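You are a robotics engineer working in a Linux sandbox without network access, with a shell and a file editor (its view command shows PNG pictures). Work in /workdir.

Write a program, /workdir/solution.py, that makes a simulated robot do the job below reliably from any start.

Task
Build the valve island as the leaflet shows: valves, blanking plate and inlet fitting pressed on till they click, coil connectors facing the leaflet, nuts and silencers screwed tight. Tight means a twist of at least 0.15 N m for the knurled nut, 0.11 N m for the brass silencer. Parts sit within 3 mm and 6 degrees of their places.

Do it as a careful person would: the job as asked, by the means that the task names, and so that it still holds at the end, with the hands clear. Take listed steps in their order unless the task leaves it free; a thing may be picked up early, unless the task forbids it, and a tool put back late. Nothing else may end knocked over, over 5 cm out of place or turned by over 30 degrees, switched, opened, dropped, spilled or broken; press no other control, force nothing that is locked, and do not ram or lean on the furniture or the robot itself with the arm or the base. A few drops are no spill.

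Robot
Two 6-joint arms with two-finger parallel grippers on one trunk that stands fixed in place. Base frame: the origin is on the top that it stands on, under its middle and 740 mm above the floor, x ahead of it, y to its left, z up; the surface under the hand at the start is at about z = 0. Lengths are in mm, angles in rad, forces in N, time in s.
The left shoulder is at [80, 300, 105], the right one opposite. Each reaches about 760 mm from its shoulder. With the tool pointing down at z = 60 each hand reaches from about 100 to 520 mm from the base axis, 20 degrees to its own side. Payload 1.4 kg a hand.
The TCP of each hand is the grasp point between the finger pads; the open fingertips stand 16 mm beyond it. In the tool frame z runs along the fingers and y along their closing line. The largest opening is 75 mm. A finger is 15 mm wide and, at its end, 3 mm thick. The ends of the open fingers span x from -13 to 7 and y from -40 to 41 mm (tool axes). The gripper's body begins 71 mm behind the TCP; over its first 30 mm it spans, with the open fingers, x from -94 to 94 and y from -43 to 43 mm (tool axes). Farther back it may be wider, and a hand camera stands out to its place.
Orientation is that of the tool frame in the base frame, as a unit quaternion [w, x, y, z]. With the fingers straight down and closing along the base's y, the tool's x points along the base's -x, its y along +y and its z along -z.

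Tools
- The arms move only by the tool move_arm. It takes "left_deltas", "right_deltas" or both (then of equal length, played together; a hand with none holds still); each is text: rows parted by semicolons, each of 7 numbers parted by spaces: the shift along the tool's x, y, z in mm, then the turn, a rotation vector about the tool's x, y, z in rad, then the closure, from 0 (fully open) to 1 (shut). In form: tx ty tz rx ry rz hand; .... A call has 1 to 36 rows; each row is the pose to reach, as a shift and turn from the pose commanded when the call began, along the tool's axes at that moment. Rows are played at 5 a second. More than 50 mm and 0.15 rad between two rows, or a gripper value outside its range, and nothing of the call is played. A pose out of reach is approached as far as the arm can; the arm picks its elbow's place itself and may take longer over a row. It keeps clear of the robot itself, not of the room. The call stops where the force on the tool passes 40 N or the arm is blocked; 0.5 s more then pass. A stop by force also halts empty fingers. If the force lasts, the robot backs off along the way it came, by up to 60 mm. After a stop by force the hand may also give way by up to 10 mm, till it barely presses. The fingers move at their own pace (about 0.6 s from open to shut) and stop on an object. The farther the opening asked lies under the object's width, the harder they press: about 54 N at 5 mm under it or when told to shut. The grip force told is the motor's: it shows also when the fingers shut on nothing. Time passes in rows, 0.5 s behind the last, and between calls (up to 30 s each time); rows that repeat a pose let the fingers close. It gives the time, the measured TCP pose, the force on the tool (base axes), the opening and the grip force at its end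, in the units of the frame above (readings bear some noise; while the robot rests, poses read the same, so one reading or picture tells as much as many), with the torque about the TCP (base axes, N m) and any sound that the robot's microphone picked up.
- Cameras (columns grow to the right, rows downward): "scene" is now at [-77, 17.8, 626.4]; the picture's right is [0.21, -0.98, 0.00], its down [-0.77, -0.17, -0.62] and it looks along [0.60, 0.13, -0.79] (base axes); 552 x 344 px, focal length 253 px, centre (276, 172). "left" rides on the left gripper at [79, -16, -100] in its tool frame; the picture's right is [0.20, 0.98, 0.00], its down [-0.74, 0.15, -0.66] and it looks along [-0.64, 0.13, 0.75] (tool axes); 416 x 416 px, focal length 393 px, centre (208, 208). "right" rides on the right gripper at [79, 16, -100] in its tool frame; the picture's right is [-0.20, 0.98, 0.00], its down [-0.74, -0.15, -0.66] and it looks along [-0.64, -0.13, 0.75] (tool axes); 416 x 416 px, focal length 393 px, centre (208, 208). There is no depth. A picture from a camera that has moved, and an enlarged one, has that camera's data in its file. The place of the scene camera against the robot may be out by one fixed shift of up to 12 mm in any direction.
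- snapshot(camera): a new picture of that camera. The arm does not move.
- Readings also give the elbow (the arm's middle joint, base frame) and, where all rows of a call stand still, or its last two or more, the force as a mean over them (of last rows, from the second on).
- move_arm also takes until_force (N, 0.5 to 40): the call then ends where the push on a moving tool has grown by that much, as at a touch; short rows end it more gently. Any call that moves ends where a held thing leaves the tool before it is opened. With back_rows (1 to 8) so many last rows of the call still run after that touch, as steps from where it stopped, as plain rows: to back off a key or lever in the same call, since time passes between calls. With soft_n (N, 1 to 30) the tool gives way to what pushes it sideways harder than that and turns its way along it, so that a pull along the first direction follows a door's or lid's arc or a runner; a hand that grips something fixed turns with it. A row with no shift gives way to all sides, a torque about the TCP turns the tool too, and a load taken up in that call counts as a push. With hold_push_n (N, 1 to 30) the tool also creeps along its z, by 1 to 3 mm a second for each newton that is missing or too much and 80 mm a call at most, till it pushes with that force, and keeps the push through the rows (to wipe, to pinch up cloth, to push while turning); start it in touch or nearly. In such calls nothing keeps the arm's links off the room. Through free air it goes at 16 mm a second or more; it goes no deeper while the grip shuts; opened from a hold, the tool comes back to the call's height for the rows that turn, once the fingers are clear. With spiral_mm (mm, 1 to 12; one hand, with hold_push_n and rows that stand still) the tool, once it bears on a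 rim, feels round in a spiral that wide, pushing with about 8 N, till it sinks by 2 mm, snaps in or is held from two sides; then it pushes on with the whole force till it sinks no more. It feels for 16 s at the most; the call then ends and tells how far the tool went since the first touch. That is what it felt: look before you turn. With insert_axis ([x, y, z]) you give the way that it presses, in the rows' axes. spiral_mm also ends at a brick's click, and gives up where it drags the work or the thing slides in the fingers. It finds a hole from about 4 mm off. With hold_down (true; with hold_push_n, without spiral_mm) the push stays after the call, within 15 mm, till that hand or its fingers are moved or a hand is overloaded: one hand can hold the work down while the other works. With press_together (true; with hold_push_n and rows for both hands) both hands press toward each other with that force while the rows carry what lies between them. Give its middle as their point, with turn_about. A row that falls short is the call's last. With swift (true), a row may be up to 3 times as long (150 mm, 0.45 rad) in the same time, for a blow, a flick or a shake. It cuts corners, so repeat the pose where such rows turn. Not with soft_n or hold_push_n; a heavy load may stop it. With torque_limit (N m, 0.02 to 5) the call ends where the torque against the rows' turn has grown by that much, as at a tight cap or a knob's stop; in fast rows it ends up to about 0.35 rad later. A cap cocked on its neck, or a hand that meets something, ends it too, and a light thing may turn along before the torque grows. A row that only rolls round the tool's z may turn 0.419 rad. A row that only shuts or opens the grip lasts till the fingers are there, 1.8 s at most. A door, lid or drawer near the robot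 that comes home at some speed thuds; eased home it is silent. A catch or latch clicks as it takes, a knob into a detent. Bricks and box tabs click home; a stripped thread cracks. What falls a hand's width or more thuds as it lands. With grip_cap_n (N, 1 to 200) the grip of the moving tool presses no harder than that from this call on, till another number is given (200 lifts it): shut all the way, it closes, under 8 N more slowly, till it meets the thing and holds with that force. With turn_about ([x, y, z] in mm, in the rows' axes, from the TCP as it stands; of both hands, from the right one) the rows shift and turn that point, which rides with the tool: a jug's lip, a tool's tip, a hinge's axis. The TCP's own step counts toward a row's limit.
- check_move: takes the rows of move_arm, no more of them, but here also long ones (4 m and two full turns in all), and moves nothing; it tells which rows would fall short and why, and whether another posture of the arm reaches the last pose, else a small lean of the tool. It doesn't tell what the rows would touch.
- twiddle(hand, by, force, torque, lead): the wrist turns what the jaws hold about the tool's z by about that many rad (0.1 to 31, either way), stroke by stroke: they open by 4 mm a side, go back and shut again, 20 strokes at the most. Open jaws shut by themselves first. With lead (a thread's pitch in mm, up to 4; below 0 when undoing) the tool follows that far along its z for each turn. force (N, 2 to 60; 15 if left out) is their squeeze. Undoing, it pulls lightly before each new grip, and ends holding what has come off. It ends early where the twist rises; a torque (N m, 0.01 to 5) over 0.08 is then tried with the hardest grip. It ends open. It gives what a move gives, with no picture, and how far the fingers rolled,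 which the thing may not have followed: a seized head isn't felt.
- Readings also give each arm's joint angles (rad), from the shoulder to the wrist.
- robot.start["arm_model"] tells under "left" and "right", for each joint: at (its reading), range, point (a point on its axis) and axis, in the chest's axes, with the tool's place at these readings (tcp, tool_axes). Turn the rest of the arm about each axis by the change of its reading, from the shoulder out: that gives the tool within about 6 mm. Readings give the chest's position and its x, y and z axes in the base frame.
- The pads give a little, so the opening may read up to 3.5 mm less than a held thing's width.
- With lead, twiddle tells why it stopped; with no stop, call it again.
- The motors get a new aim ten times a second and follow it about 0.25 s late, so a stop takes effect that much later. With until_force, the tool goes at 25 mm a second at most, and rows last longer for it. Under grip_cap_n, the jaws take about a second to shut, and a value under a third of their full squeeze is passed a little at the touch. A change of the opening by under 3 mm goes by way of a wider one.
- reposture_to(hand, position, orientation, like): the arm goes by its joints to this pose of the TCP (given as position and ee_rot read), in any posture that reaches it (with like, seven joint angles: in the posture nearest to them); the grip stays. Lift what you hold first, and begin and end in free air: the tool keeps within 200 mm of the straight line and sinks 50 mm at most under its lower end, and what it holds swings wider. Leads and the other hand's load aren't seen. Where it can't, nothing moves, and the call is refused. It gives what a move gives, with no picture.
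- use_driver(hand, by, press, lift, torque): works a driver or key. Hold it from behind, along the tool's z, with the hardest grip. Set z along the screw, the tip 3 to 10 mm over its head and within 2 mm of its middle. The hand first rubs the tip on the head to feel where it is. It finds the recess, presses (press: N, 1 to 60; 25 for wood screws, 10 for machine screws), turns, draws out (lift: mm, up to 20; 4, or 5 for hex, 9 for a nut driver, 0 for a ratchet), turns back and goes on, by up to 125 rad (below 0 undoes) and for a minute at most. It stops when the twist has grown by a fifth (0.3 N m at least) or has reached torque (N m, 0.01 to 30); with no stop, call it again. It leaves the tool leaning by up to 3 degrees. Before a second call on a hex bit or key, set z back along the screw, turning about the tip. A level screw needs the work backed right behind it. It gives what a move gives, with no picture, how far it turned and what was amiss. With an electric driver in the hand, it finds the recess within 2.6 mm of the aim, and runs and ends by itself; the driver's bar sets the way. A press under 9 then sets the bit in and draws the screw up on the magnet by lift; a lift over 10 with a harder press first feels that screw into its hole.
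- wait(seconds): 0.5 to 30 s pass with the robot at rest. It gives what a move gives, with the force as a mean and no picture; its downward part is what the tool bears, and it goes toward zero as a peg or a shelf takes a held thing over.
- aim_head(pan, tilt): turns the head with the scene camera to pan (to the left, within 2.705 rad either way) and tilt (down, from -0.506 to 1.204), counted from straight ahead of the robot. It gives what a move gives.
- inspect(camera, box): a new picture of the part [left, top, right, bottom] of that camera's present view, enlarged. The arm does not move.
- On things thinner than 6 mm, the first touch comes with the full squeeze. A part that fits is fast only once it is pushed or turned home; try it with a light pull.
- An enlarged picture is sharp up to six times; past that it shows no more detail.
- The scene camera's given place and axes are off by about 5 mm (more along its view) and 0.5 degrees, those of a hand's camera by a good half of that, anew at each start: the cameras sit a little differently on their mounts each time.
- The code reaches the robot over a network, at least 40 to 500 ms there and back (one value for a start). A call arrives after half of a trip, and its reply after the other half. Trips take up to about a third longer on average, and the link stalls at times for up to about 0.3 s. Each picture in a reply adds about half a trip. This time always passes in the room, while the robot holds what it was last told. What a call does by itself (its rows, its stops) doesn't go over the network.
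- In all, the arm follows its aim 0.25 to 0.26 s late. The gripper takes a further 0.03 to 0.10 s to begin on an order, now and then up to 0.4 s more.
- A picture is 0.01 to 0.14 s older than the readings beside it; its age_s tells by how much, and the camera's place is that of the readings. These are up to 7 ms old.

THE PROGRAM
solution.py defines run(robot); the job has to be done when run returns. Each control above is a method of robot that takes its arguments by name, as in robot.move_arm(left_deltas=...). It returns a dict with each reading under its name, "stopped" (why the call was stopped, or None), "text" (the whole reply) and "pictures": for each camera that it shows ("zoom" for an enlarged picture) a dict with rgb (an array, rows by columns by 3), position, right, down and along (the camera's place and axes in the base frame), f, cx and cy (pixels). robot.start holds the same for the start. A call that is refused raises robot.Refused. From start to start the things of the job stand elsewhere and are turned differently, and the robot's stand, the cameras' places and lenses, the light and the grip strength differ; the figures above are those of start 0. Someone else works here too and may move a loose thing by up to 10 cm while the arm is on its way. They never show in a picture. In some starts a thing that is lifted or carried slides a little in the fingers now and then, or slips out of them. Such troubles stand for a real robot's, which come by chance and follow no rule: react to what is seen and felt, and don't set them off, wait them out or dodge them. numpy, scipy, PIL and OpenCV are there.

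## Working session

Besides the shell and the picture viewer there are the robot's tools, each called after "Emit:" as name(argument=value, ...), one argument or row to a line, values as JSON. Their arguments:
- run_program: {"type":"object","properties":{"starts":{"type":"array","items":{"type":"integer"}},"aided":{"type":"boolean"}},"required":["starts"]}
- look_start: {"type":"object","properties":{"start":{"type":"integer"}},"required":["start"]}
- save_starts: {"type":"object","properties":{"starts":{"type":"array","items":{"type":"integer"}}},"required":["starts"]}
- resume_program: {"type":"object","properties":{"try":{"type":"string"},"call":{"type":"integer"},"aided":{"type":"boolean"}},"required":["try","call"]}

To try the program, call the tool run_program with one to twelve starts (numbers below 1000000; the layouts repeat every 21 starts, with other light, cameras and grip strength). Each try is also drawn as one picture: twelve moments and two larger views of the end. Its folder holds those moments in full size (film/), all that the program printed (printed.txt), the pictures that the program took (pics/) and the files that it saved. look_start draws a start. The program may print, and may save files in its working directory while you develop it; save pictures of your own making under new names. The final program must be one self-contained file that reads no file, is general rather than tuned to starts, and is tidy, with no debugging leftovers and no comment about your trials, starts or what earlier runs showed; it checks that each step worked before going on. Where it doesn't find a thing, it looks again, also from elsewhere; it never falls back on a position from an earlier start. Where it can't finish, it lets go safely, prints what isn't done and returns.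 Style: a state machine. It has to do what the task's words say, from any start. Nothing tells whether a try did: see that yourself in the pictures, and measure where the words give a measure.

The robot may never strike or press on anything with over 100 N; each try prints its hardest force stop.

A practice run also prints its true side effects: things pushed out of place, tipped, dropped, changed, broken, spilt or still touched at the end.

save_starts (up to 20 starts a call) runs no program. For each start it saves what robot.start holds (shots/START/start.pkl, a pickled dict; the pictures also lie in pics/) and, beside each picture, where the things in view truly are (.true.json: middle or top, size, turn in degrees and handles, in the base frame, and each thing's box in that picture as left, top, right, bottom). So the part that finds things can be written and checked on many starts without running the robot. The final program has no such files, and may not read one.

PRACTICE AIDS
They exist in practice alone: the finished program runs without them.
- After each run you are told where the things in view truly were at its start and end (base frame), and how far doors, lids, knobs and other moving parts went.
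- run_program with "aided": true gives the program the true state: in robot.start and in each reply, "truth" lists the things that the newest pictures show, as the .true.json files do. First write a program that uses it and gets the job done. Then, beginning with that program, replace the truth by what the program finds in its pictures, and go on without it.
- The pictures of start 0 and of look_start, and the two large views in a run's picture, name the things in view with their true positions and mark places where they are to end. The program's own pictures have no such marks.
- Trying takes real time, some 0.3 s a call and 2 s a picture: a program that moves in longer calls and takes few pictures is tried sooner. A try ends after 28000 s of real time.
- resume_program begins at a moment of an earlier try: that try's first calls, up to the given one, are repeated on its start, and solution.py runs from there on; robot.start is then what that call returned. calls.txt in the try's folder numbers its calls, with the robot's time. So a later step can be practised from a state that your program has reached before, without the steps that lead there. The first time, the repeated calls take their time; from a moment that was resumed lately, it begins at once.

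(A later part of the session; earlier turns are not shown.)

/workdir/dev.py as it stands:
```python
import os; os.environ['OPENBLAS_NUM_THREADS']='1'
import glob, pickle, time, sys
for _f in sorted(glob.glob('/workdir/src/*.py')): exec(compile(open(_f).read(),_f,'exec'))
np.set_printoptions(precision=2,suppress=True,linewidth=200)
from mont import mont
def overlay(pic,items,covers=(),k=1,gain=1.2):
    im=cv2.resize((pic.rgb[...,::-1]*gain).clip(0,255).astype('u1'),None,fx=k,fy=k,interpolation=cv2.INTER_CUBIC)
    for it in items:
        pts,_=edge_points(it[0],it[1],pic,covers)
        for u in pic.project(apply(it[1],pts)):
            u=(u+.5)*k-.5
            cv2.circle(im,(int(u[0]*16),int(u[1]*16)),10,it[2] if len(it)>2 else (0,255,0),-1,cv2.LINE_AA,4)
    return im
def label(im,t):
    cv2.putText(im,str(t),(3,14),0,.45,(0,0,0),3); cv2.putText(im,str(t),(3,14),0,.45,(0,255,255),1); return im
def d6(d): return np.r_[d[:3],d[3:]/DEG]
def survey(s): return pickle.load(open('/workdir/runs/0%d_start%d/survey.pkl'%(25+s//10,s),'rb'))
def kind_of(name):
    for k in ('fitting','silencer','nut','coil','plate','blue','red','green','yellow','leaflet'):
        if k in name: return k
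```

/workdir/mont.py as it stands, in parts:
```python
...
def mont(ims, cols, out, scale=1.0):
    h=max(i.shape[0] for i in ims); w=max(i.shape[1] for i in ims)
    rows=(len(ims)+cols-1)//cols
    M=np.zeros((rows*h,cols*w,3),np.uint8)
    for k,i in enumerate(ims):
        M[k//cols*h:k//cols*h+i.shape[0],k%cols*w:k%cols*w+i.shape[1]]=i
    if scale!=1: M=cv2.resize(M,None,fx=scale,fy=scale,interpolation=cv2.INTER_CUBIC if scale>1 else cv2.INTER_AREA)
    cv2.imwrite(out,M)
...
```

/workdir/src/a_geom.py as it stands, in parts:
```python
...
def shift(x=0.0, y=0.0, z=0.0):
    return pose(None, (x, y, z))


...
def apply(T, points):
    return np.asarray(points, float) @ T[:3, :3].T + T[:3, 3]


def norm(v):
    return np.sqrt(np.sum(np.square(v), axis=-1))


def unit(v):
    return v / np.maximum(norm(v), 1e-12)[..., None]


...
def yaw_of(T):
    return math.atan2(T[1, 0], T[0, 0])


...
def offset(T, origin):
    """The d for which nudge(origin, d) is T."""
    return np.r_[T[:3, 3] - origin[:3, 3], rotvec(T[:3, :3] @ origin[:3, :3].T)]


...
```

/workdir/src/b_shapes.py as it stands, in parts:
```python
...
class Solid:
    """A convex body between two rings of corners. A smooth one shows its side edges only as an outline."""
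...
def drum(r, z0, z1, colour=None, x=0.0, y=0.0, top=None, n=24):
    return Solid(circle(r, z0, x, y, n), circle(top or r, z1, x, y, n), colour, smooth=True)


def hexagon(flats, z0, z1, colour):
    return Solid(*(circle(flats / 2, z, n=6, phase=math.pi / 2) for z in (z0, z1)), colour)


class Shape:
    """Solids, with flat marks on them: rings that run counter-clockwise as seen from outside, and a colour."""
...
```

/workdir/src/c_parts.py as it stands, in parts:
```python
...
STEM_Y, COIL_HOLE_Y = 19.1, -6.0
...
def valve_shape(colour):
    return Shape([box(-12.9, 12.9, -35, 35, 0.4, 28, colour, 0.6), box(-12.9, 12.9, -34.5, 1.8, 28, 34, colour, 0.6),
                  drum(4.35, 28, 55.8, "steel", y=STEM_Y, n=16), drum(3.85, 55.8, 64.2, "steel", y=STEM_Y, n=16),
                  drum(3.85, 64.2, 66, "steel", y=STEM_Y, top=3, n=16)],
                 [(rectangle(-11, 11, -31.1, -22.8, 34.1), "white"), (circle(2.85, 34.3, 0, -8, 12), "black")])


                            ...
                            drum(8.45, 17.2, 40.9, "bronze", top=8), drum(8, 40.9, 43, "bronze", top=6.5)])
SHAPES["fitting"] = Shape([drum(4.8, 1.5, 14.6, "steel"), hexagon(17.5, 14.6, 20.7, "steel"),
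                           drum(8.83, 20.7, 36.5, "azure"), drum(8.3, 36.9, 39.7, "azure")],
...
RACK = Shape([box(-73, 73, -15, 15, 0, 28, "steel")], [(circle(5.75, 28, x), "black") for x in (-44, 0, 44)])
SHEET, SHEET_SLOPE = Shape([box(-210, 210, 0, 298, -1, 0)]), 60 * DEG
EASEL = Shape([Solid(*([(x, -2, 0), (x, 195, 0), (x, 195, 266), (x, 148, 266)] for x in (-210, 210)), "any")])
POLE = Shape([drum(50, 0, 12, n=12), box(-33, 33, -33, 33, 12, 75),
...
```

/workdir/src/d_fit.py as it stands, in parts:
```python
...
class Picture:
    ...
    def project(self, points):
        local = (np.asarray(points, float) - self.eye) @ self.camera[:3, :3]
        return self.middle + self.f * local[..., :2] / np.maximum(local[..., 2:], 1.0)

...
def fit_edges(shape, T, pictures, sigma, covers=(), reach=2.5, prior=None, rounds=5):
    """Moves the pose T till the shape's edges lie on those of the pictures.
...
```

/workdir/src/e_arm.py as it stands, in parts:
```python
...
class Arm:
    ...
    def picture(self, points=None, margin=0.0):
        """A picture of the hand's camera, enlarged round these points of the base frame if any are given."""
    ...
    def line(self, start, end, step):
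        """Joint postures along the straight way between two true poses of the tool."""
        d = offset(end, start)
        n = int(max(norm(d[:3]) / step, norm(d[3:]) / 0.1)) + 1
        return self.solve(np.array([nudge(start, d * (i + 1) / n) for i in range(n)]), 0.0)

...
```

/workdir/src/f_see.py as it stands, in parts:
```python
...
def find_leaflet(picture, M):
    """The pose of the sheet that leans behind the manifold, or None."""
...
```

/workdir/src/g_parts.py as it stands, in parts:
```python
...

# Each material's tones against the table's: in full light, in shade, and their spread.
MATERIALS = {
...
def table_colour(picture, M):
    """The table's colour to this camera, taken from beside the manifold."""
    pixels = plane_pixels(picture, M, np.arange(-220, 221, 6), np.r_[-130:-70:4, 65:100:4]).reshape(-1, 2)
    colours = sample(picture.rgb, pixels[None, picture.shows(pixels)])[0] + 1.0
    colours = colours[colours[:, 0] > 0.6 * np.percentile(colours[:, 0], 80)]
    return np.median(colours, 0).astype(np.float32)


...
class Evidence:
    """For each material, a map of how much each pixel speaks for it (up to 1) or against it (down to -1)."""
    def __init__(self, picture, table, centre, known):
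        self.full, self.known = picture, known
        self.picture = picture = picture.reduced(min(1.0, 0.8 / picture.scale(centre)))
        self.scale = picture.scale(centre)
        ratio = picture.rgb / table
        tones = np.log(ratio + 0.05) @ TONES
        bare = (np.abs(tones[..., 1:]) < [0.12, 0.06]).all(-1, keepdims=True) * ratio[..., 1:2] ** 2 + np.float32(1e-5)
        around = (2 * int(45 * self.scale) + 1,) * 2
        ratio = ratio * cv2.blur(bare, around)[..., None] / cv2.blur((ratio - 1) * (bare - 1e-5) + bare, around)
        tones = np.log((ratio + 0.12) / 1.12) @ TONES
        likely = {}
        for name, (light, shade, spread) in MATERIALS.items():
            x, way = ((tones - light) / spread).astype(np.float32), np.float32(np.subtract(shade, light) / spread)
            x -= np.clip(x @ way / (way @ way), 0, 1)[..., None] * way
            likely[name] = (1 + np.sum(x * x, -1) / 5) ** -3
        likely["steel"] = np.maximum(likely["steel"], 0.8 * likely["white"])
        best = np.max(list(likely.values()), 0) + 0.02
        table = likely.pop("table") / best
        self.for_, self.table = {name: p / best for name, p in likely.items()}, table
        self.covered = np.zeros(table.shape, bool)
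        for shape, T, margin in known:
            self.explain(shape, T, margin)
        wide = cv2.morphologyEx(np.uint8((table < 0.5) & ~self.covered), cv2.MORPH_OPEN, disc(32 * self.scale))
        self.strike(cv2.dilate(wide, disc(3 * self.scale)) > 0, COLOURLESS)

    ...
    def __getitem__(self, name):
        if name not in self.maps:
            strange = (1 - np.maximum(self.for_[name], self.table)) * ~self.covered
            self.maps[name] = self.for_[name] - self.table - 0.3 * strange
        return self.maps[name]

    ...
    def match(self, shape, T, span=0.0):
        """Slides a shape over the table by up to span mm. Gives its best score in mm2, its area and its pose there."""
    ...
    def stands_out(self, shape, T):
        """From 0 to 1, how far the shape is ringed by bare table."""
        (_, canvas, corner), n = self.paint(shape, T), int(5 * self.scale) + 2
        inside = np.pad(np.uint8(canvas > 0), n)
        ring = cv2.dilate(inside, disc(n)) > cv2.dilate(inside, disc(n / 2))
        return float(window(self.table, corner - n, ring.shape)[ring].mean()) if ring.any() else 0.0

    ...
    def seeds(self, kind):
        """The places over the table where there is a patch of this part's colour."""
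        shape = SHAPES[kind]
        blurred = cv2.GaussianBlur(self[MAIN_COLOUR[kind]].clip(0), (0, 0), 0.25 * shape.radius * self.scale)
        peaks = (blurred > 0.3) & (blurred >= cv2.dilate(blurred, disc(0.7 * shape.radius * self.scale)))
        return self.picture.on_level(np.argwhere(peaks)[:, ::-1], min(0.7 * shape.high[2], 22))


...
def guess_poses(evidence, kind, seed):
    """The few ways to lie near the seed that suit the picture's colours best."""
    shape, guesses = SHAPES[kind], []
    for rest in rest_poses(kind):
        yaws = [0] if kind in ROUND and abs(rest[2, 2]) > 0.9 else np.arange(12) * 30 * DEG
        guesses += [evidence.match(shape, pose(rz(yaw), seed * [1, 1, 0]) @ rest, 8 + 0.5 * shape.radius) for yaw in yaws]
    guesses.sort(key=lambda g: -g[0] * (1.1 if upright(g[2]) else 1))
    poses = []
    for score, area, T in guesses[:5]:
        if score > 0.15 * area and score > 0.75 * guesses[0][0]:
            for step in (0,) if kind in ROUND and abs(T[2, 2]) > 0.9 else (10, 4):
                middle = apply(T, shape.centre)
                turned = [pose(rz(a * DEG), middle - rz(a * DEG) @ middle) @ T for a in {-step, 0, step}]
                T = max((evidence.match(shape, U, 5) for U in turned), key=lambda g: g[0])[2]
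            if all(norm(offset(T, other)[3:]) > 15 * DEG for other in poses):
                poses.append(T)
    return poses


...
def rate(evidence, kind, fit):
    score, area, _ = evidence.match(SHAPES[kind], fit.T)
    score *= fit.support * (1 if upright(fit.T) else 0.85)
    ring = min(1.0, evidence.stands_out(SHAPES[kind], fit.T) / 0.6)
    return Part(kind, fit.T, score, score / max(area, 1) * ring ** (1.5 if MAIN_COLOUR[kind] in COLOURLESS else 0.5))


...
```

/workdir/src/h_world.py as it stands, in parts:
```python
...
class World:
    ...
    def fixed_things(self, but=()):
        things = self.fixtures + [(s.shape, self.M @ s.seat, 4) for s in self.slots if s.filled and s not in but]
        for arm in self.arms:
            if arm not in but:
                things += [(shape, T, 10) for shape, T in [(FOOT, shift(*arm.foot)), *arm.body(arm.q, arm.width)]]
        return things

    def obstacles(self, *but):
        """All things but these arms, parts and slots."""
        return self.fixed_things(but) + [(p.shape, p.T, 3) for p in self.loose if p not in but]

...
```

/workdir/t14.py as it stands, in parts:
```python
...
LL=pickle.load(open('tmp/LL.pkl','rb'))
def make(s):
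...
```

View /workdir/tmp/a.png

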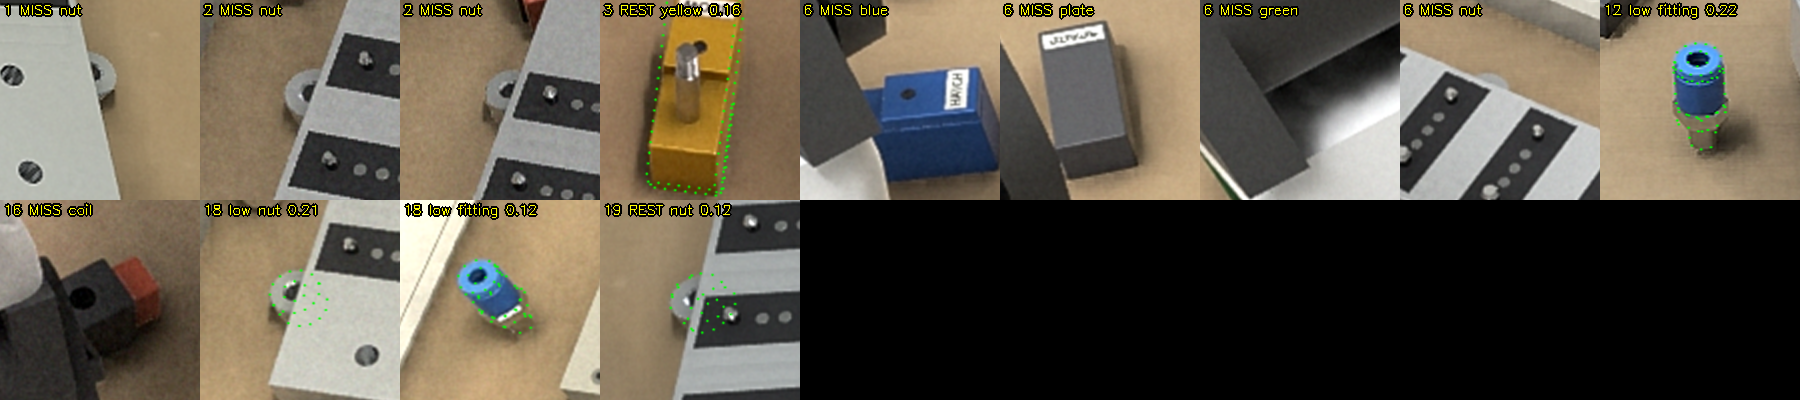

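```bash
cd /workdir; cat > t15.py <<'E'
from t14 import *
TR=pickle.load(open('tmp/TR.pkl','rb'))
ims=[]
for s,kind in ((3,'yellow'),(12,'fitting'),(18,'fitting'),(8,'fitting')):
    W=make(s); D=survey(s); M=W.M; dz=shift(z=-D['M'][2,3])
    for _,p in D['tiles']+[(0,D['man'])]: p.camera=dz@p.camera
    t=[a for a in TR[s] if a[0]==kind][0][2]; c=np.array(t['centre'])
    xy,p=min(D['tiles'],key=lambda a:norm(a[0]-apply(inv(M),c)[:2])); tab=table_colour(D['man'],M)
    E=Evidence(p,tab,apply(M,[*xy,0]),W.fixed_things())
    print(s,kind,t,tab)
    for seed in E.seeds(kind):
        if norm(seed-c)<60:
            for T in guess_poses(E,kind,seed):
                f=fit_edges(SHAPES[kind], T, [E.full], [3, 3, 0.5, 0.004, 0.004, 0.08],E.known, reach=3, rounds=4)
                print('  ',T[2,:3],round(yaw_of(T)/DEG),E.match(SHAPES[kind],T)[:2],E.match(SHAPES[kind],f.T)[:2],f.support,E.stands_out(SHAPES[kind],f.T))
    u=tuple(E.picture.project(c))
    for im in (E.picture.rgb[...,::-1],cv2.cvtColor(np.uint8(127+127*E[MAIN_COLOUR[kind]].clip(-1,1)),8),cv2.cvtColor(np.uint8(127+127*E['steel'].clip(-1,1)),8)):
        ims.append(cv2.resize(cv2.getRectSubPix(np.ascontiguousarray(im),(80,80),u),None,fx=3,fy=3))
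    print((np.log((cv2.getRectSubPix(E.picture.rgb,(21,31),u)[::10,::10]/tab+.12)/1.12)@TONES).reshape(4,-1))
cv2.imwrite('tmp/a.png',np.vstack([np.hstack(ims[:6]),np.hstack(ims[6:])]))
E
python3 t15.py
```

```text
3 yellow {'name': 'yellow valve', 'centre': [263.0, -302.0, 33.0], 'size': [26.0, 70.0, 66.0], 'yaw': 44.0, 'tilt': 0, 'foot_top_z': [0.0, 66.0]} [116.  94.  72.]
   [ 0. -1.  0.] -134 (np.float64(988.6265754699704), np.float64(2445.312499999999)) (np.float64(981.1342239379879), np.float64(2493.749999999999)) 0.4479166666666667 0.9247402548789978
   [0. 1. 0.] 46 (np.float64(983.8338851928708), np.float64(2545.312499999999)) (np.float64(916.755390167236), np.float64(2557.812499999999)) 0.514018691588785 0.8674988150596619
   [ 0.    0.51 -0.86] 44 (np.float64(1072.7100372314449), np.float64(2642.187499999999)) (np.float64(1074.248886108398), np.float64(2642.187499999999)) 0.45263157894736844 0.9782023429870605
[[-0.1   0.04  0.01  0.42 -0.19 -0.    0.38 -0.34 -0.02]
 [-0.33  0.15  0.05 -0.51  0.28  0.11 -0.23  0.97  0.39]
 [-0.74  0.6   0.2   0.19 -0.33 -0.03 -0.72  1.28  0.48]
 [-0.45  0.82  0.31 -0.48  0.42  0.12 -0.26  0.64  0.24]]
12 fitting {'name': 'blue inlet fitting', 'centre': [472.0, 387.0, 20.0], 'size': [18.0, 20.0, 40.0], 'yaw': 91.0, 'tilt': 0, 'foot_top_z': [0.0, 40.0]} [129. 113.  91.]
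   [0. 0. 1.] 0 (np.float64(203.34889888763425), np.float64(662.4999999999999)) (np.float64(197.05836772918698), np.float64(668.7499999999999)) 0.7313432835820896 0.951840341091156
   [1. 0. 0.] 26 (np.float64(207.23042488098142), np.float64(599.9999999999999)) (np.float64(213.78598213195798), np.float64(604.6874999999999)) 0.5 0.9765608310699463
[[ 0.01  0.01  0.01 -1.44 -1.21 -0.12 -0.02 -0.    0.  ]
 [ 0.    0.02  0.01 -0.65 -1.1  -0.06 -0.06 -0.05 -0.01]
 [-0.02 -0.    0.   -0.31 -0.05 -0.01 -0.55 -0.01 -0.  ]
 [-0.01  0.01  0.01 -0.17 -0.02 -0.   -0.58  0.03  0.02]]
18 fitting {'name': 'blue inlet fitting', 'centre': [415.0, 42.0, 20.0], 'size': [18.0, 20.0, 40.0], 'yaw': -177.0, 'tilt': 0, 'foot_top_z': [0.0, 40.0]} [141. 120.  90.]
[[-0.18  0.03 -0.01 -0.15  0.03  0.   -0.01  0.01 -0.  ]
 [-1.11 -1.26 -0.03 -0.29 -0.59 -0.1  -0.01  0.02  0.  ]
 [-0.36 -0.45 -0.08 -0.54 -1.09 -0.08 -0.19  0.02 -0.  ]
 [-0.31  0.04  0.02 -0.62  0.04  0.01 -0.34  0.02  0.02]]
8 fitting {'name': 'blue inlet fitting', 'centre': [619.0, 346.0, 20.0], 'size': [18.0, 20.0, 40.0], 'yaw': -142.0, 'tilt': 0, 'foot_top_z': [0.0, 40.0]} [128.5 100.   73. ]
   [0. 0. 1.] 0 (np.float64(295.58985233306873), np.float64(579.6874999999998)) (np.float64(287.42899894714344), np.float64(581.2499999999998)) 0.7 0.8813634514808655
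[[-0.04  0.02  0.   -0.06  0.03  0.01 -0.07  0.03  0.  ]
 [-0.   -0.07 -0.02 -0.47 -1.24  0.   -0.04  0.01 -0.  ]
 [-0.05  0.03  0.   -0.7  -1.05 -0.08 -0.19  0.    0.  ]
 [-0.01 -0.02 -0.   -0.16 -0.06 -0.   -0.75  0.08  0.03]]
```

View /workdir/tmp/a.png

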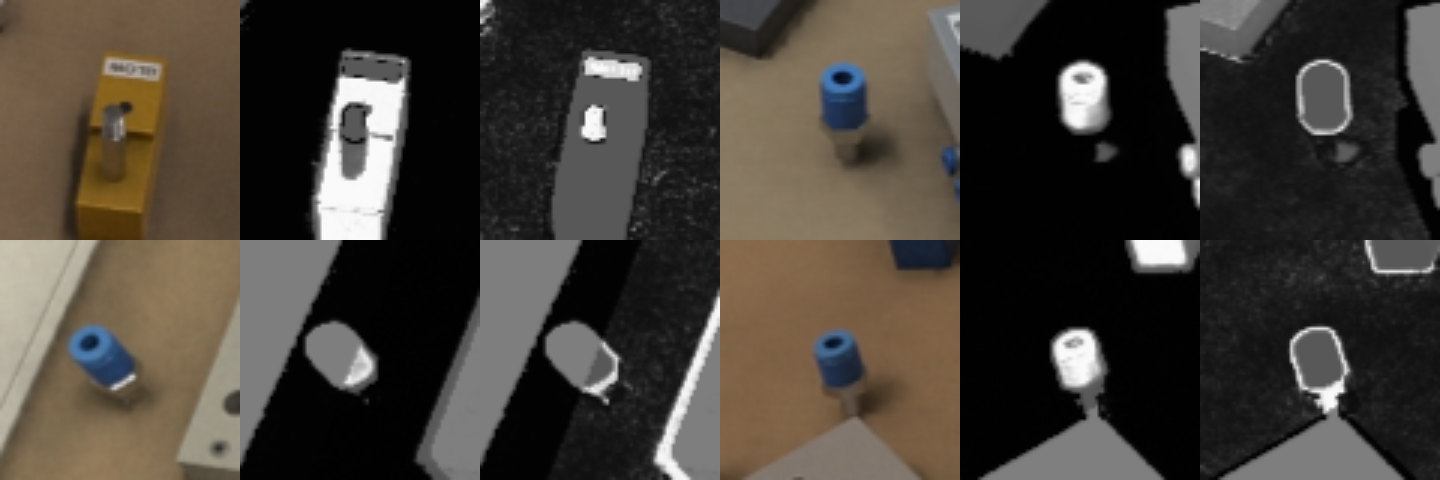

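```bash
cd /workdir; python3 - <<'E'
import re
s=open('src/c_parts.py').read()
s=s.replace('''drum(4.35, 28, 55.8, "steel", y=STEM_Y, n=16), drum(3.85, 55.8, 64.2, "steel", y=STEM_Y, n=16),
                  drum(3.85, 64.2, 66, "steel",''','''drum(4.35, 28, 55.8, "chrome", y=STEM_Y, n=16), drum(3.85, 55.8, 64.2, "chrome", y=STEM_Y, n=16),
                  drum(3.85, 64.2, 66, "chrome",''')
s=s.replace('''drum(4.8, 1.5, 14.6, "steel"), hexagon(17.5, 14.6, 20.7, "steel")''','''drum(4.8, 1.5, 14.6, "chrome"), hexagon(17.5, 14.6, 20.7, "chrome")''')
s=s.replace('''EASEL = Shape([Solid(*([(x, -2, 0), (x, 195, 0), (x, 195, 266), (x, 148, 266)] for x in (-210, 210)), "any")])''',
'''EASEL = Shape([Solid(*([(x, y, z), (x, 195, z), (x, 195, 266), (x, 148, 266)] for x in (-210, 210)), colour)
               for y, z, colour in ((-2, 0, "white"), (20, 39, "any"))])''')
open('src/c_parts.py','w').write(s)
s=open('src/g_parts.py').read()
s=s.replace('''        if name not in self.maps:
            strange''','''        if name == "chrome":
            return (1 - self.table) * ~self.covered
        if name not in self.maps:
            strange''')
open('src/g_parts.py','w').write(s)
E
cat > t15.py <<'E'
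from t14 import *
ims=[]
for s in (18,0,7,12):
    W=make(s); D=survey(s); M=W.M; dz=shift(z=-D['M'][2,3]); p=D['leaf']; p.camera=dz@p.camera
    L=find_leaflet(p,M); print(d6(offset(L,LL[s])),L[2,3])
    ims.append(overlay(p,[(SHEET,L),(EASEL,W.fixtures[-1][1],(0,0,255)),(RACK,M@shift(-97,122))],k=1))
cv2.imwrite('tmp/a.png',np.vstack([np.hstack(ims[:2]),np.hstack(ims[2:])]))
E
python3 t15.py
```

```text
[-3.66  1.15 -0.04 -0.24 -0.14 -0.44] 6.834848639499502
[ 0.06 -0.    1.06  0.   -0.    0.  ] 11.558235955214299
[ 0.15 -0.03  4.31  0.01 -0.01  0.01] -0.12196332958340057
[ 0.18 -0.03  2.68 -0.   -0.02  0.01] 9.653502310777505
```

View /workdir/tmp/a.png

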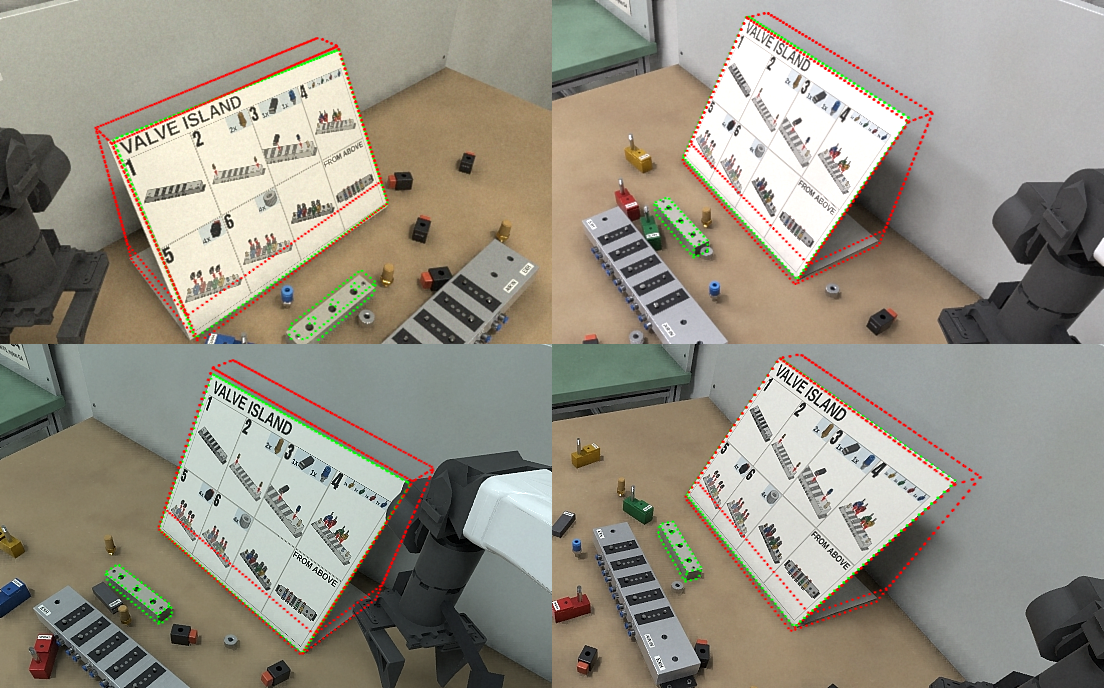

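```bash
cd /workdir; bash e13 | grep -v "\[\] missed \[\]"; (python3 t14.py 0 1 2 3 4 5 6 7 8 9 > tmp/o1 2>&1 & python3 t14.py 10 11 12 13 14 15 16 17 18 19 > tmp/o2 2>&1; wait); cat tmp/o1 tmp/o2
```

```text
Traceback (most recent call last):
  File "/workdir/t13.py", line 6, in <module>
    W=make(s); D=survey(s); M=W.M; dz=shift(z=-D[M][2,3])
  File "/workdir/t14.py", line 17, in make
    c=apply(M,[x,y,0]); W.notice(Evidence(p,tab,c,W.fixed_things()),c,145); p._tones=None
                        ~~~~~~~~^^^^^^^^^^^^^^^^^^^^^^^^^^^^^^^^^^^^^^^^^^
  File "/workdir/src/h_world.py", line 79, in notice
    found = find_parts(evidence, [kind for kind in SHAPES if self.left_over(kind)], centre, radius)
  File "/workdir/src/g_parts.py", line 205, in find_parts
    evidence.explain(found[-1].shape, found[-1].T, 2)
    ~~~~~~~~~~~~~~~~^^^^^^^^^^^^^^^^^^^^^^^^^^^^^^^^^
  File "/workdir/src/g_parts.py", line 91, in explain
    self.strike(cv2.dilate(mask, disc(margin * self.scale + 0.5)) > 0, names)
    ~~~~~~~~~~~^^^^^^^^^^^^^^^^^^^^^^^^^^^^^^^^^^^^^^^^^^^^^^^^^^^^^^^^^^^^^^
  File "/workdir/src/g_parts.py", line 79, in strike
    self.for_[name][mask] = 0
    ~~~~~~~~~^^^^^^
KeyError: chrome
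Traceback (most recent call last):
  File "/workdir/t13.py", line 6, in <module>
    W=make(s); D=survey(s); M=W.M; dz=shift(z=-D[M][2,3])
  File "/workdir/t14.py", line 17, in make
    c=apply(M,[x,y,0]); W.notice(Evidence(p,tab,c,W.fixed_things()),c,145); p._tones=None
                        ~~~~~~~~^^^^^^^^^^^^^^^^^^^^^^^^^^^^^^^^^^^^^^^^^^
  File "/workdir/src/h_world.py", line 79, in notice
    found = find_parts(evidence, [kind for kind in SHAPES if self.left_over(kind)], centre, radius)
  File "/workdir/src/g_parts.py", line 205, in find_parts
    evidence.explain(found[-1].shape, found[-1].T, 2)
    ~~~~~~~~~~~~~~~~^^^^^^^^^^^^^^^^^^^^^^^^^^^^^^^^^
  File "/workdir/src/g_parts.py", line 91, in explain
    self.strike(cv2.dilate(mask, disc(margin * self.scale + 0.5)) > 0, names)
    ~~~~~~~~~~~^^^^^^^^^^^^^^^^^^^^^^^^^^^^^^^^^^^^^^^^^^^^^^^^^^^^^^^^^^^^^^
  File "/workdir/src/g_parts.py", line 79, in strike
    self.for_[name][mask] = 0
    ~~~~~~~~~^^^^^^
KeyError: chrome
Traceback (most recent call last):
  File "/workdir/t14.py", line 22, in <module>
    W=make(s); out=[]; t0=time.time(); print(s,'missing',W.missing(),end=' ')
  File "/workdir/t14.py", line 17, in make
    c=apply(M,[x,y,0]); W.notice(Evidence(p,tab,c,W.fixed_things()),c,145); p._tones=None
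                        ~~~~~~~~^^^^^^^^^^^^^^^^^^^^^^^^^^^^^^^^^^^^^^^^^^
  File "/workdir/src/h_world.py", line 79, in notice
    found = find_parts(evidence, [kind for kind in SHAPES if self.left_over(kind)], centre, radius)
  File "/workdir/src/g_parts.py", line 205, in find_parts
    evidence.explain(found[-1].shape, found[-1].T, 2)
    ~~~~~~~~~~~~~~~~^^^^^^^^^^^^^^^^^^^^^^^^^^^^^^^^^
  File "/workdir/src/g_parts.py", line 91, in explain
    self.strike(cv2.dilate(mask, disc(margin * self.scale + 0.5)) > 0, names)
    ~~~~~~~~~~~^^^^^^^^^^^^^^^^^^^^^^^^^^^^^^^^^^^^^^^^^^^^^^^^^^^^^^^^^^^^^^
  File "/workdir/src/g_parts.py", line 79, in strike
    self.for_[name][mask] = 0
    ~~~~~~~~~^^^^^^
KeyError: 'chrome'
Traceback (most recent call last):
  File "/workdir/t14.py", line 22, in <module>
    W=make(s); out=[]; t0=time.time(); print(s,'missing',W.missing(),end=' ')
  File "/workdir/t14.py", line 17, in make
    c=apply(M,[x,y,0]); W.notice(Evidence(p,tab,c,W.fixed_things()),c,145); p._tones=None
                        ~~~~~~~~^^^^^^^^^^^^^^^^^^^^^^^^^^^^^^^^^^^^^^^^^^
  File "/workdir/src/h_world.py", line 79, in notice
    found = find_parts(evidence, [kind for kind in SHAPES if self.left_over(kind)], centre, radius)
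  File "/workdir/src/g_parts.py", line 205, in find_parts
    evidence.explain(found[-1].shape, found[-1].T, 2)
    ~~~~~~~~~~~~~~~~^^^^^^^^^^^^^^^^^^^^^^^^^^^^^^^^^
  File "/workdir/src/g_parts.py", line 91, in explain
    self.strike(cv2.dilate(mask, disc(margin * self.scale + 0.5)) > 0, names)
    ~~~~~~~~~~~^^^^^^^^^^^^^^^^^^^^^^^^^^^^^^^^^^^^^^^^^^^^^^^^^^^^^^^^^^^^^^
  File "/workdir/src/g_parts.py", line 79, in strike
    self.for_[name][mask] = 0
    ~~~~~~~~~^^^^^^
KeyError: 'chrome'ls: cannot access 'tmp/e[01]*.png': No such file or directory
Traceback (most recent call last):
  File "/workdir/mont.py", line 11, in <module>
    mont([cv2.imread(f) for f in sys.argv[4:]],int(sys.argv[2]),sys.argv[1],float(sys.argv[3]))
    ~~~~^^^^^^^^^^^^^^^^^^^^^^^^^^^^^^^^^^^^^^^^^^^^^^^^^^^^^^^^^^^^^^^^^^^^^^^^^^^^^^^^^^^^^^^
  File "/workdir/mont.py", line 3, in mont
    h=max(i.shape[0] for i in ims); w=max(i.shape[1] for i in ims)
ValueError: max() iterable argument is empty
```

```bash
cd /workdir; python3 - <<'E'
s=open('src/g_parts.py').read()
s=s.replace('''        if name == "chrome":
            return (1 - self.table) * ~self.covered
        if name not in self.maps:
            strange = (1 - np.maximum(self.for_[name], self.table)) * ~self.covered
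            self.maps[name] = self.for_[name] - self.table - 0.3 * strange
''','''        if name not in self.maps:
            strange = (1 - np.maximum(self.for_[name], self.table)) * ~self.covered
            self.maps[name] = self.for_[name] - (name != "chrome") * (self.table + 0.3 * strange)
''')
s=s.replace('''self.for_, self.table = {name: p / best for name, p in likely.items()}, table''','''self.for_, self.table = {"chrome": 1 - table, **{name: p / best for name, p in likely.items()}}, table''')
s=s.replace("in full light, in shade, and their spread.","in full light, in shade, and their spread. Chrome mirrors any.")
open('src/g_parts.py','w').write(s)
E
bash e13 2>&1| grep -v "\[\] missed \[\]" | tail -20; (python3 t14.py 0 1 2 3 4 5 6 7 8 9 > tmp/o1 2>&1 & python3 t14.py 10 11 12 13 14 15 16 17 18 19 > tmp/o2 2>&1; wait); cat tmp/o1 tmp/o2 | tail -20
```

```text
1 12.0s [] missed [nut]
2 10.3s [REST fitting 0.40] missed [nut, nut]
4 11.1s [REST fitting 0.39] missed []
5 9.6s [REST fitting 0.29] missed []
6 6.9s [] missed [blue, plate, green, nut]
7 12.1s [REST fitting 0.37] missed []
11 11.5s [REST fitting 0.28] missed []
12 10.4s [REST fitting 0.29] missed []
13 11.1s [REST fitting 0.58] missed []
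14 11.2s [REST fitting 0.35] missed []
15 12.4s [REST fitting 0.38] missed []
16 10.9s [REST fitting 0.35] missed [coil]
18 9.6s [low nut 0.21] missed []
19 8.7s [REST nut 0.12] missed []
0 missing [] 2s sil:m30 sil:m0 fit:m0 pla:NONE(729) blu:m0m10 red:m30 gre:NONE(483) yel:NONE(706) coi:m20 coi:m20 coi:m10 coi:m30 nut:m30 nut:m40 nut:m10 nut:m40
1 missing ['nut'] 3s sil:m10 sil:m0 fit:m0 pla:m20m0 blu:m40 red:NONE(711) gre:m10m0 yel:m30m10 coi:m10m10 coi:m0m10 coi:m10m10 coi:m0m10 nut:m30 nut:m10 nut:m30
2 missing ['nut'] 2s sil:m0 sil:m10 fit:m10m-30 pla:m30m0 blu:O10 red:m0 gre:m10m0 yel:m0m10 coi:NONE(438) coi:m-20m10 coi:m20 coi:m20m10 nut:m10 nut:m20
3 missing [] 2s sil:m20 sil:m30 fit:m0 pla:m0m0 blu:m0(3) red:m0m10 gre:m0 yel:m0m10 coi:m10(3) coi:m10 coi:m30 coi:m20m20 nut:m10 nut:m10 nut:m30 nut:NONE(698)
4 missing [] 3s sil:m0 sil:m30 fit:NONE(503) pla:m0m0 blu:m0(4) red:m10 gre:m0 yel:m0m10 coi:m10 coi:m10 coi:m20 coi:NONE(607) nut:m0 nut:m20 nut:m40 nut:m50
5 missing [] 4s sil:m0 sil:m20 fit:NONE(351) pla:m10 blu:m0 red:m0m10 gre:O0m0 yel:m10 coi:m0wm10 coi:m20m10 coi:NONE(681) coi:NONE(733) nut:NONE(434) nut:m10 nut:m30 nut:m40
6 missing ['blue', 'green', 'yellow', 'plate', 'nut'] 1s sil:m0 sil:m10 fit:m-30 red:m0 coi:O30m10 coi:m0 coi:m10 coi:m10 nut:m0 nut:m0 nut:m20
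7 missing [] 4s sil:m0 sil:m30 fit:m-30 pla:m0(2) blu:m0m0 red:m10m10 gre:m50 yel:m40m10 coi:NONE(242) coi:m10 coi:m20m10 coi:m0m10 nut:m10 nut:m10 nut:m30 nut:m30
8 missing [] 2s sil:m20 sil:m0 fit:m-30 pla:NONE(611) blu:NONE(677) red:m10 gre:m10m0 yel:NONE(746) coi:m-30m20 coi:m20 coi:m10 coi:m-10m10 nut:m40(3) nut:m30 nut:m20 nut:m20
9 missing [] 3s sil:m0 sil:m10 fit:m0 pla:m40m0 blu:m10 red:m0w(2) gre:m0 yel:O20m10 coi:m10m10 coi:m10 coi:m20 coi:m10 nut:m0 nut:m40 nut:m20 nut:m30
10 missing [] 3s sil:m30 sil:m20 fit:m0 pla:m0 blu:m10m0 red:O0m10 gre:m0 yel:m10 coi:m10 coi:m10m10 coi:m20 coi:m30m10 nut:m50 nut:m20 nut:m20 nut:m20
11 missing [] 3s sil:NONE(374) sil:m20 fit:m-20m-30 pla:m0m0 blu:m0 red:NONE(741) gre:NONE(707) yel:m40m10 coi:m0m10 coi:m10 coi:m0 coi:m0m0 nut:m-20m10 nut:m10 nut:m0 nut:m0
12 missing [] 3s sil:m20 sil:m50 fit:m0m-30 pla:m20m0 blu:m10 red:m10 gre:NONE(595) yel:NONE(758) coi:O40w(1)m20 coi:m10m20 coi:m10 coi:m30 nut:m0m30 nut:m20 nut:m10 nut:m10
13 missing [] 3s sil:m0 sil:m10 fit:NONE(244) pla:m0m0 blu:m0(3)m0 red:m0m10 gre:m-20(2)m0 yel:m10 coi:m-10w(3)m10 coi:m10 coi:m20 coi:m50m10 nut:m0 nut:m0 nut:m10 nut:m40
14 missing [] 5s sil:NONE(284) sil:m0 fit:m10(2)m-30 pla:NONE(750) blu:m0 red:m50m10 gre:m40w(2)m0 yel:m0 coi:m10wm20 coi:m10 coi:m10 coi:m0 nut:m20 nut:m-20(3)m10 nut:m0 nut:m0
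15 missing [] 2s sil:m0 sil:m10 fit:NONE(353) pla:m10 blu:O-20 red:m0m10 gre:O30m0 yel:m10 coi:m10 coi:m0 coi:m20 coi:m40m10 nut:m0 nut:m0 nut:m10 nut:m20
16 missing ['coil'] 3s sil:m0 sil:m0 fit:NONE(323) pla:m40m0 blu:m0 red:m-10 gre:m0 yel:m0m0 coi:m10 coi:m10 coi:m10 nut:m10 nut:m0 nut:m0 nut:O50
17 missing [] 3s sil:m0 sil:m20 fit:m0 pla:m0 blu:m0(4) red:O0 gre:m50w(2)m0 yel:m10 coi:m0m10 coi:m30m10 coi:m10 coi:m10m10 nut:m10 nut:m10 nut:m20 nut:m40
18 missing ['nut'] 7s sil:m0 sil:m20 fit:m-10 pla:m30m0 blu:O-10 red:m0m10 gre:m0 yel:m10 coi:m-20m10 coi:m20 coi:NONE(655) coi:NONE(696) nut:m10 nut:NONE(403) nut:m-10m20 nut:m30
19 missing ['nut'] 2s sil:m0 sil:m10 fit:m0 pla:m10 blu:O20 red:m10 gre:m0 yel:m0m10 coi:m30 coi:m10 coi:m10 coi:NONE(692) nut:NONE(388) nut:m20 nut:m10 nut:NONE(701)
```

```bash
cd /workdir; python3 - <<'E'
s=open('src/g_parts.py').read()
s=s.replace('''self.for_, self.table = {"chrome": 1 - table, **{name: p / best for name, p in likely.items()}}, table''','''self.for_, self.table = {name: p / best for name, p in likely.items()}, table
        self.for_["chrome"] = np.maximum(self.for_["steel"], 0.3 * (1 - table))''')
s=s.replace("else 0.85)","else 0.75)").replace("(1.1 if upright","(1.2 if upright")
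open('src/g_parts.py','w').write(s)
E
bash e13 2>&1| grep -v "\[\] missed \[\]" | tail -20
cat > t15.py <<'E'
from t14 import *
ims=[]
for s,kind,r in ((0,'green',483),(2,'coil',438),(4,'coil',607),(5,'nut',434),(7,'coil',242),(8,'plate',611),(11,'silencer',374),(12,'green',595),(13,'fitting',227),(14,'silencer',284),(18,'nut',403),(19,'nut',388)):
    W=make(s); D=survey(s); M=W.M; dz=shift(z=-D['M'][2,3])
    for _,p in D['tiles']: p.camera=dz@p.camera
    P=min([p for p in W.loose if p.kind==kind],key=lambda p:abs(norm(p.middle-W.arms[0].foot)-r)); c=P.middle
    xy,p=min(D['tiles'],key=lambda a:norm(a[0]-apply(inv(M),c)[:2]))
    im=overlay(p,[(a,b) for a,b,_ in W.obstacles(*W.arms) if norm(apply(b,a.centre)-c)<a.radius+80],k=1)
    a=cv2.getRectSubPix(im,(240,240),tuple(p.project(c)))
    top=np.full((240,240,3),255,'u1')
    for sh,T,_ in W.obstacles(*W.arms):
        for so in sh.solids:
            u=(apply(T,so.corners)-c)[:,1::-1]*-1.5+120
            cv2.polylines(top,[cv2.convexHull(u.astype('i4'))],True,(0,0,255) if T is P.T else (0,0,0),1)
    d=unit(W.arms[0].foot-c)[1::-1]*-100+120; cv2.line(top,(120,120),tuple(d.astype(int)),(0,160,0))
    ims.append(label(np.hstack([a,top]),'%d %s %d'%(s,kind,r)))
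mont(ims,3,'tmp/a.png',1)
E
python3 t15.py
```

```text
1 11.9s [] missed [nut]
2 10.2s [] missed [nut, nut]
6 6.6s [] missed [blue, plate, green, nut]
15 12.0s [REST fitting 0.33] missed []
16 10.5s [FALSE fitting 0.31] missed [coil, fitting]
18 9.7s [low nut 0.21] missed []
19 9.0s [REST nut 0.11] missed []
```

View /workdir/tmp/a.png

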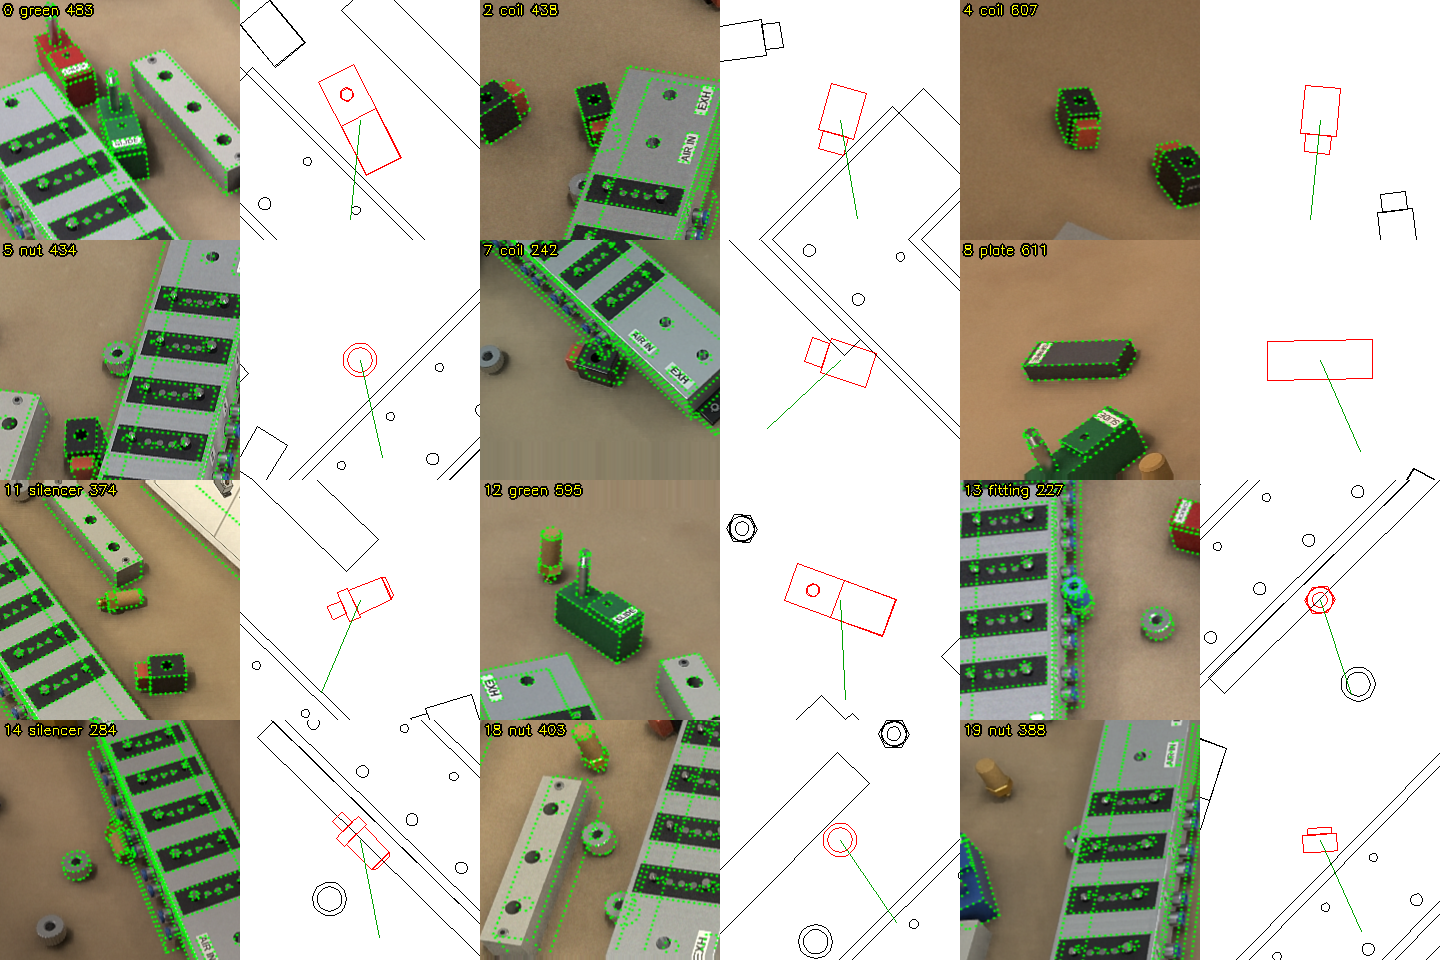

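```bash
cd /workdir; cat > t15.py <<'E'
from t14 import *
TR=pickle.load(open('tmp/TR.pkl','rb'))
ims=[]
for s,kind,r in ((7,'coil',242),(13,'fitting',227),(14,'silencer',284),(16,'fitting',323),(15,'fitting',353),(6,'fitting',300)):
    W=make(s); D=survey(s); M=W.M; dz=shift(z=-D['M'][2,3])
    for _,p in D['tiles']: p.camera=dz@p.camera
    P=min([p for p in W.loose if p.kind==kind],key=lambda p:abs(norm(p.middle-W.arms[0].foot)-r)); c=P.middle
    print(s,apply(inv(M),c),[apply(inv(M),a.foot) for a in W.arms])
    xy,p=min(D['tiles'],key=lambda a:norm(a[0]-apply(inv(M),c)[:2]))
    im=overlay(p,[(P.shape,P.T)]*(s in(15,16,6)),k=3,gain=1.4)
    ims.append(label(cv2.getRectSubPix(im,(450,400),tuple(p.project(c)*3)),'%d %s %d'%(s,kind,r)))
mont(ims,3,'tmp/a.png',1)
E
python3 t15.py
```

```text
7 [ 89.06 -57.12  13.99] [array([  81.22, -298.81,    0.  ]), array([505.32, 125.63,   0.  ])]
13 [-45.76 -53.48  20.56] [array([-146.39, -256.17,    0.  ]), array([-572.25,  166.48,    0.  ])]
14 [-38.34 -53.89   9.09] [array([ 196.43, -213.72,    0.  ]), array([625.29, 205.89,   0.  ])]
16 [-212.56  147.59   20.61] [array([ 139.8 , -157.57,    0.  ]), array([564.1 , 266.67,   0.  ])]
15 [-85.84  93.81   8.85] [array([-153.53, -252.81,    0.  ]), array([-574.92,  174.31,    0.  ])]
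6 [117.67 -92.91   8.85] [array([   8.02, -225.45,    0.  ]), array([ 607.98, -218.4 ,    0.  ])]
```

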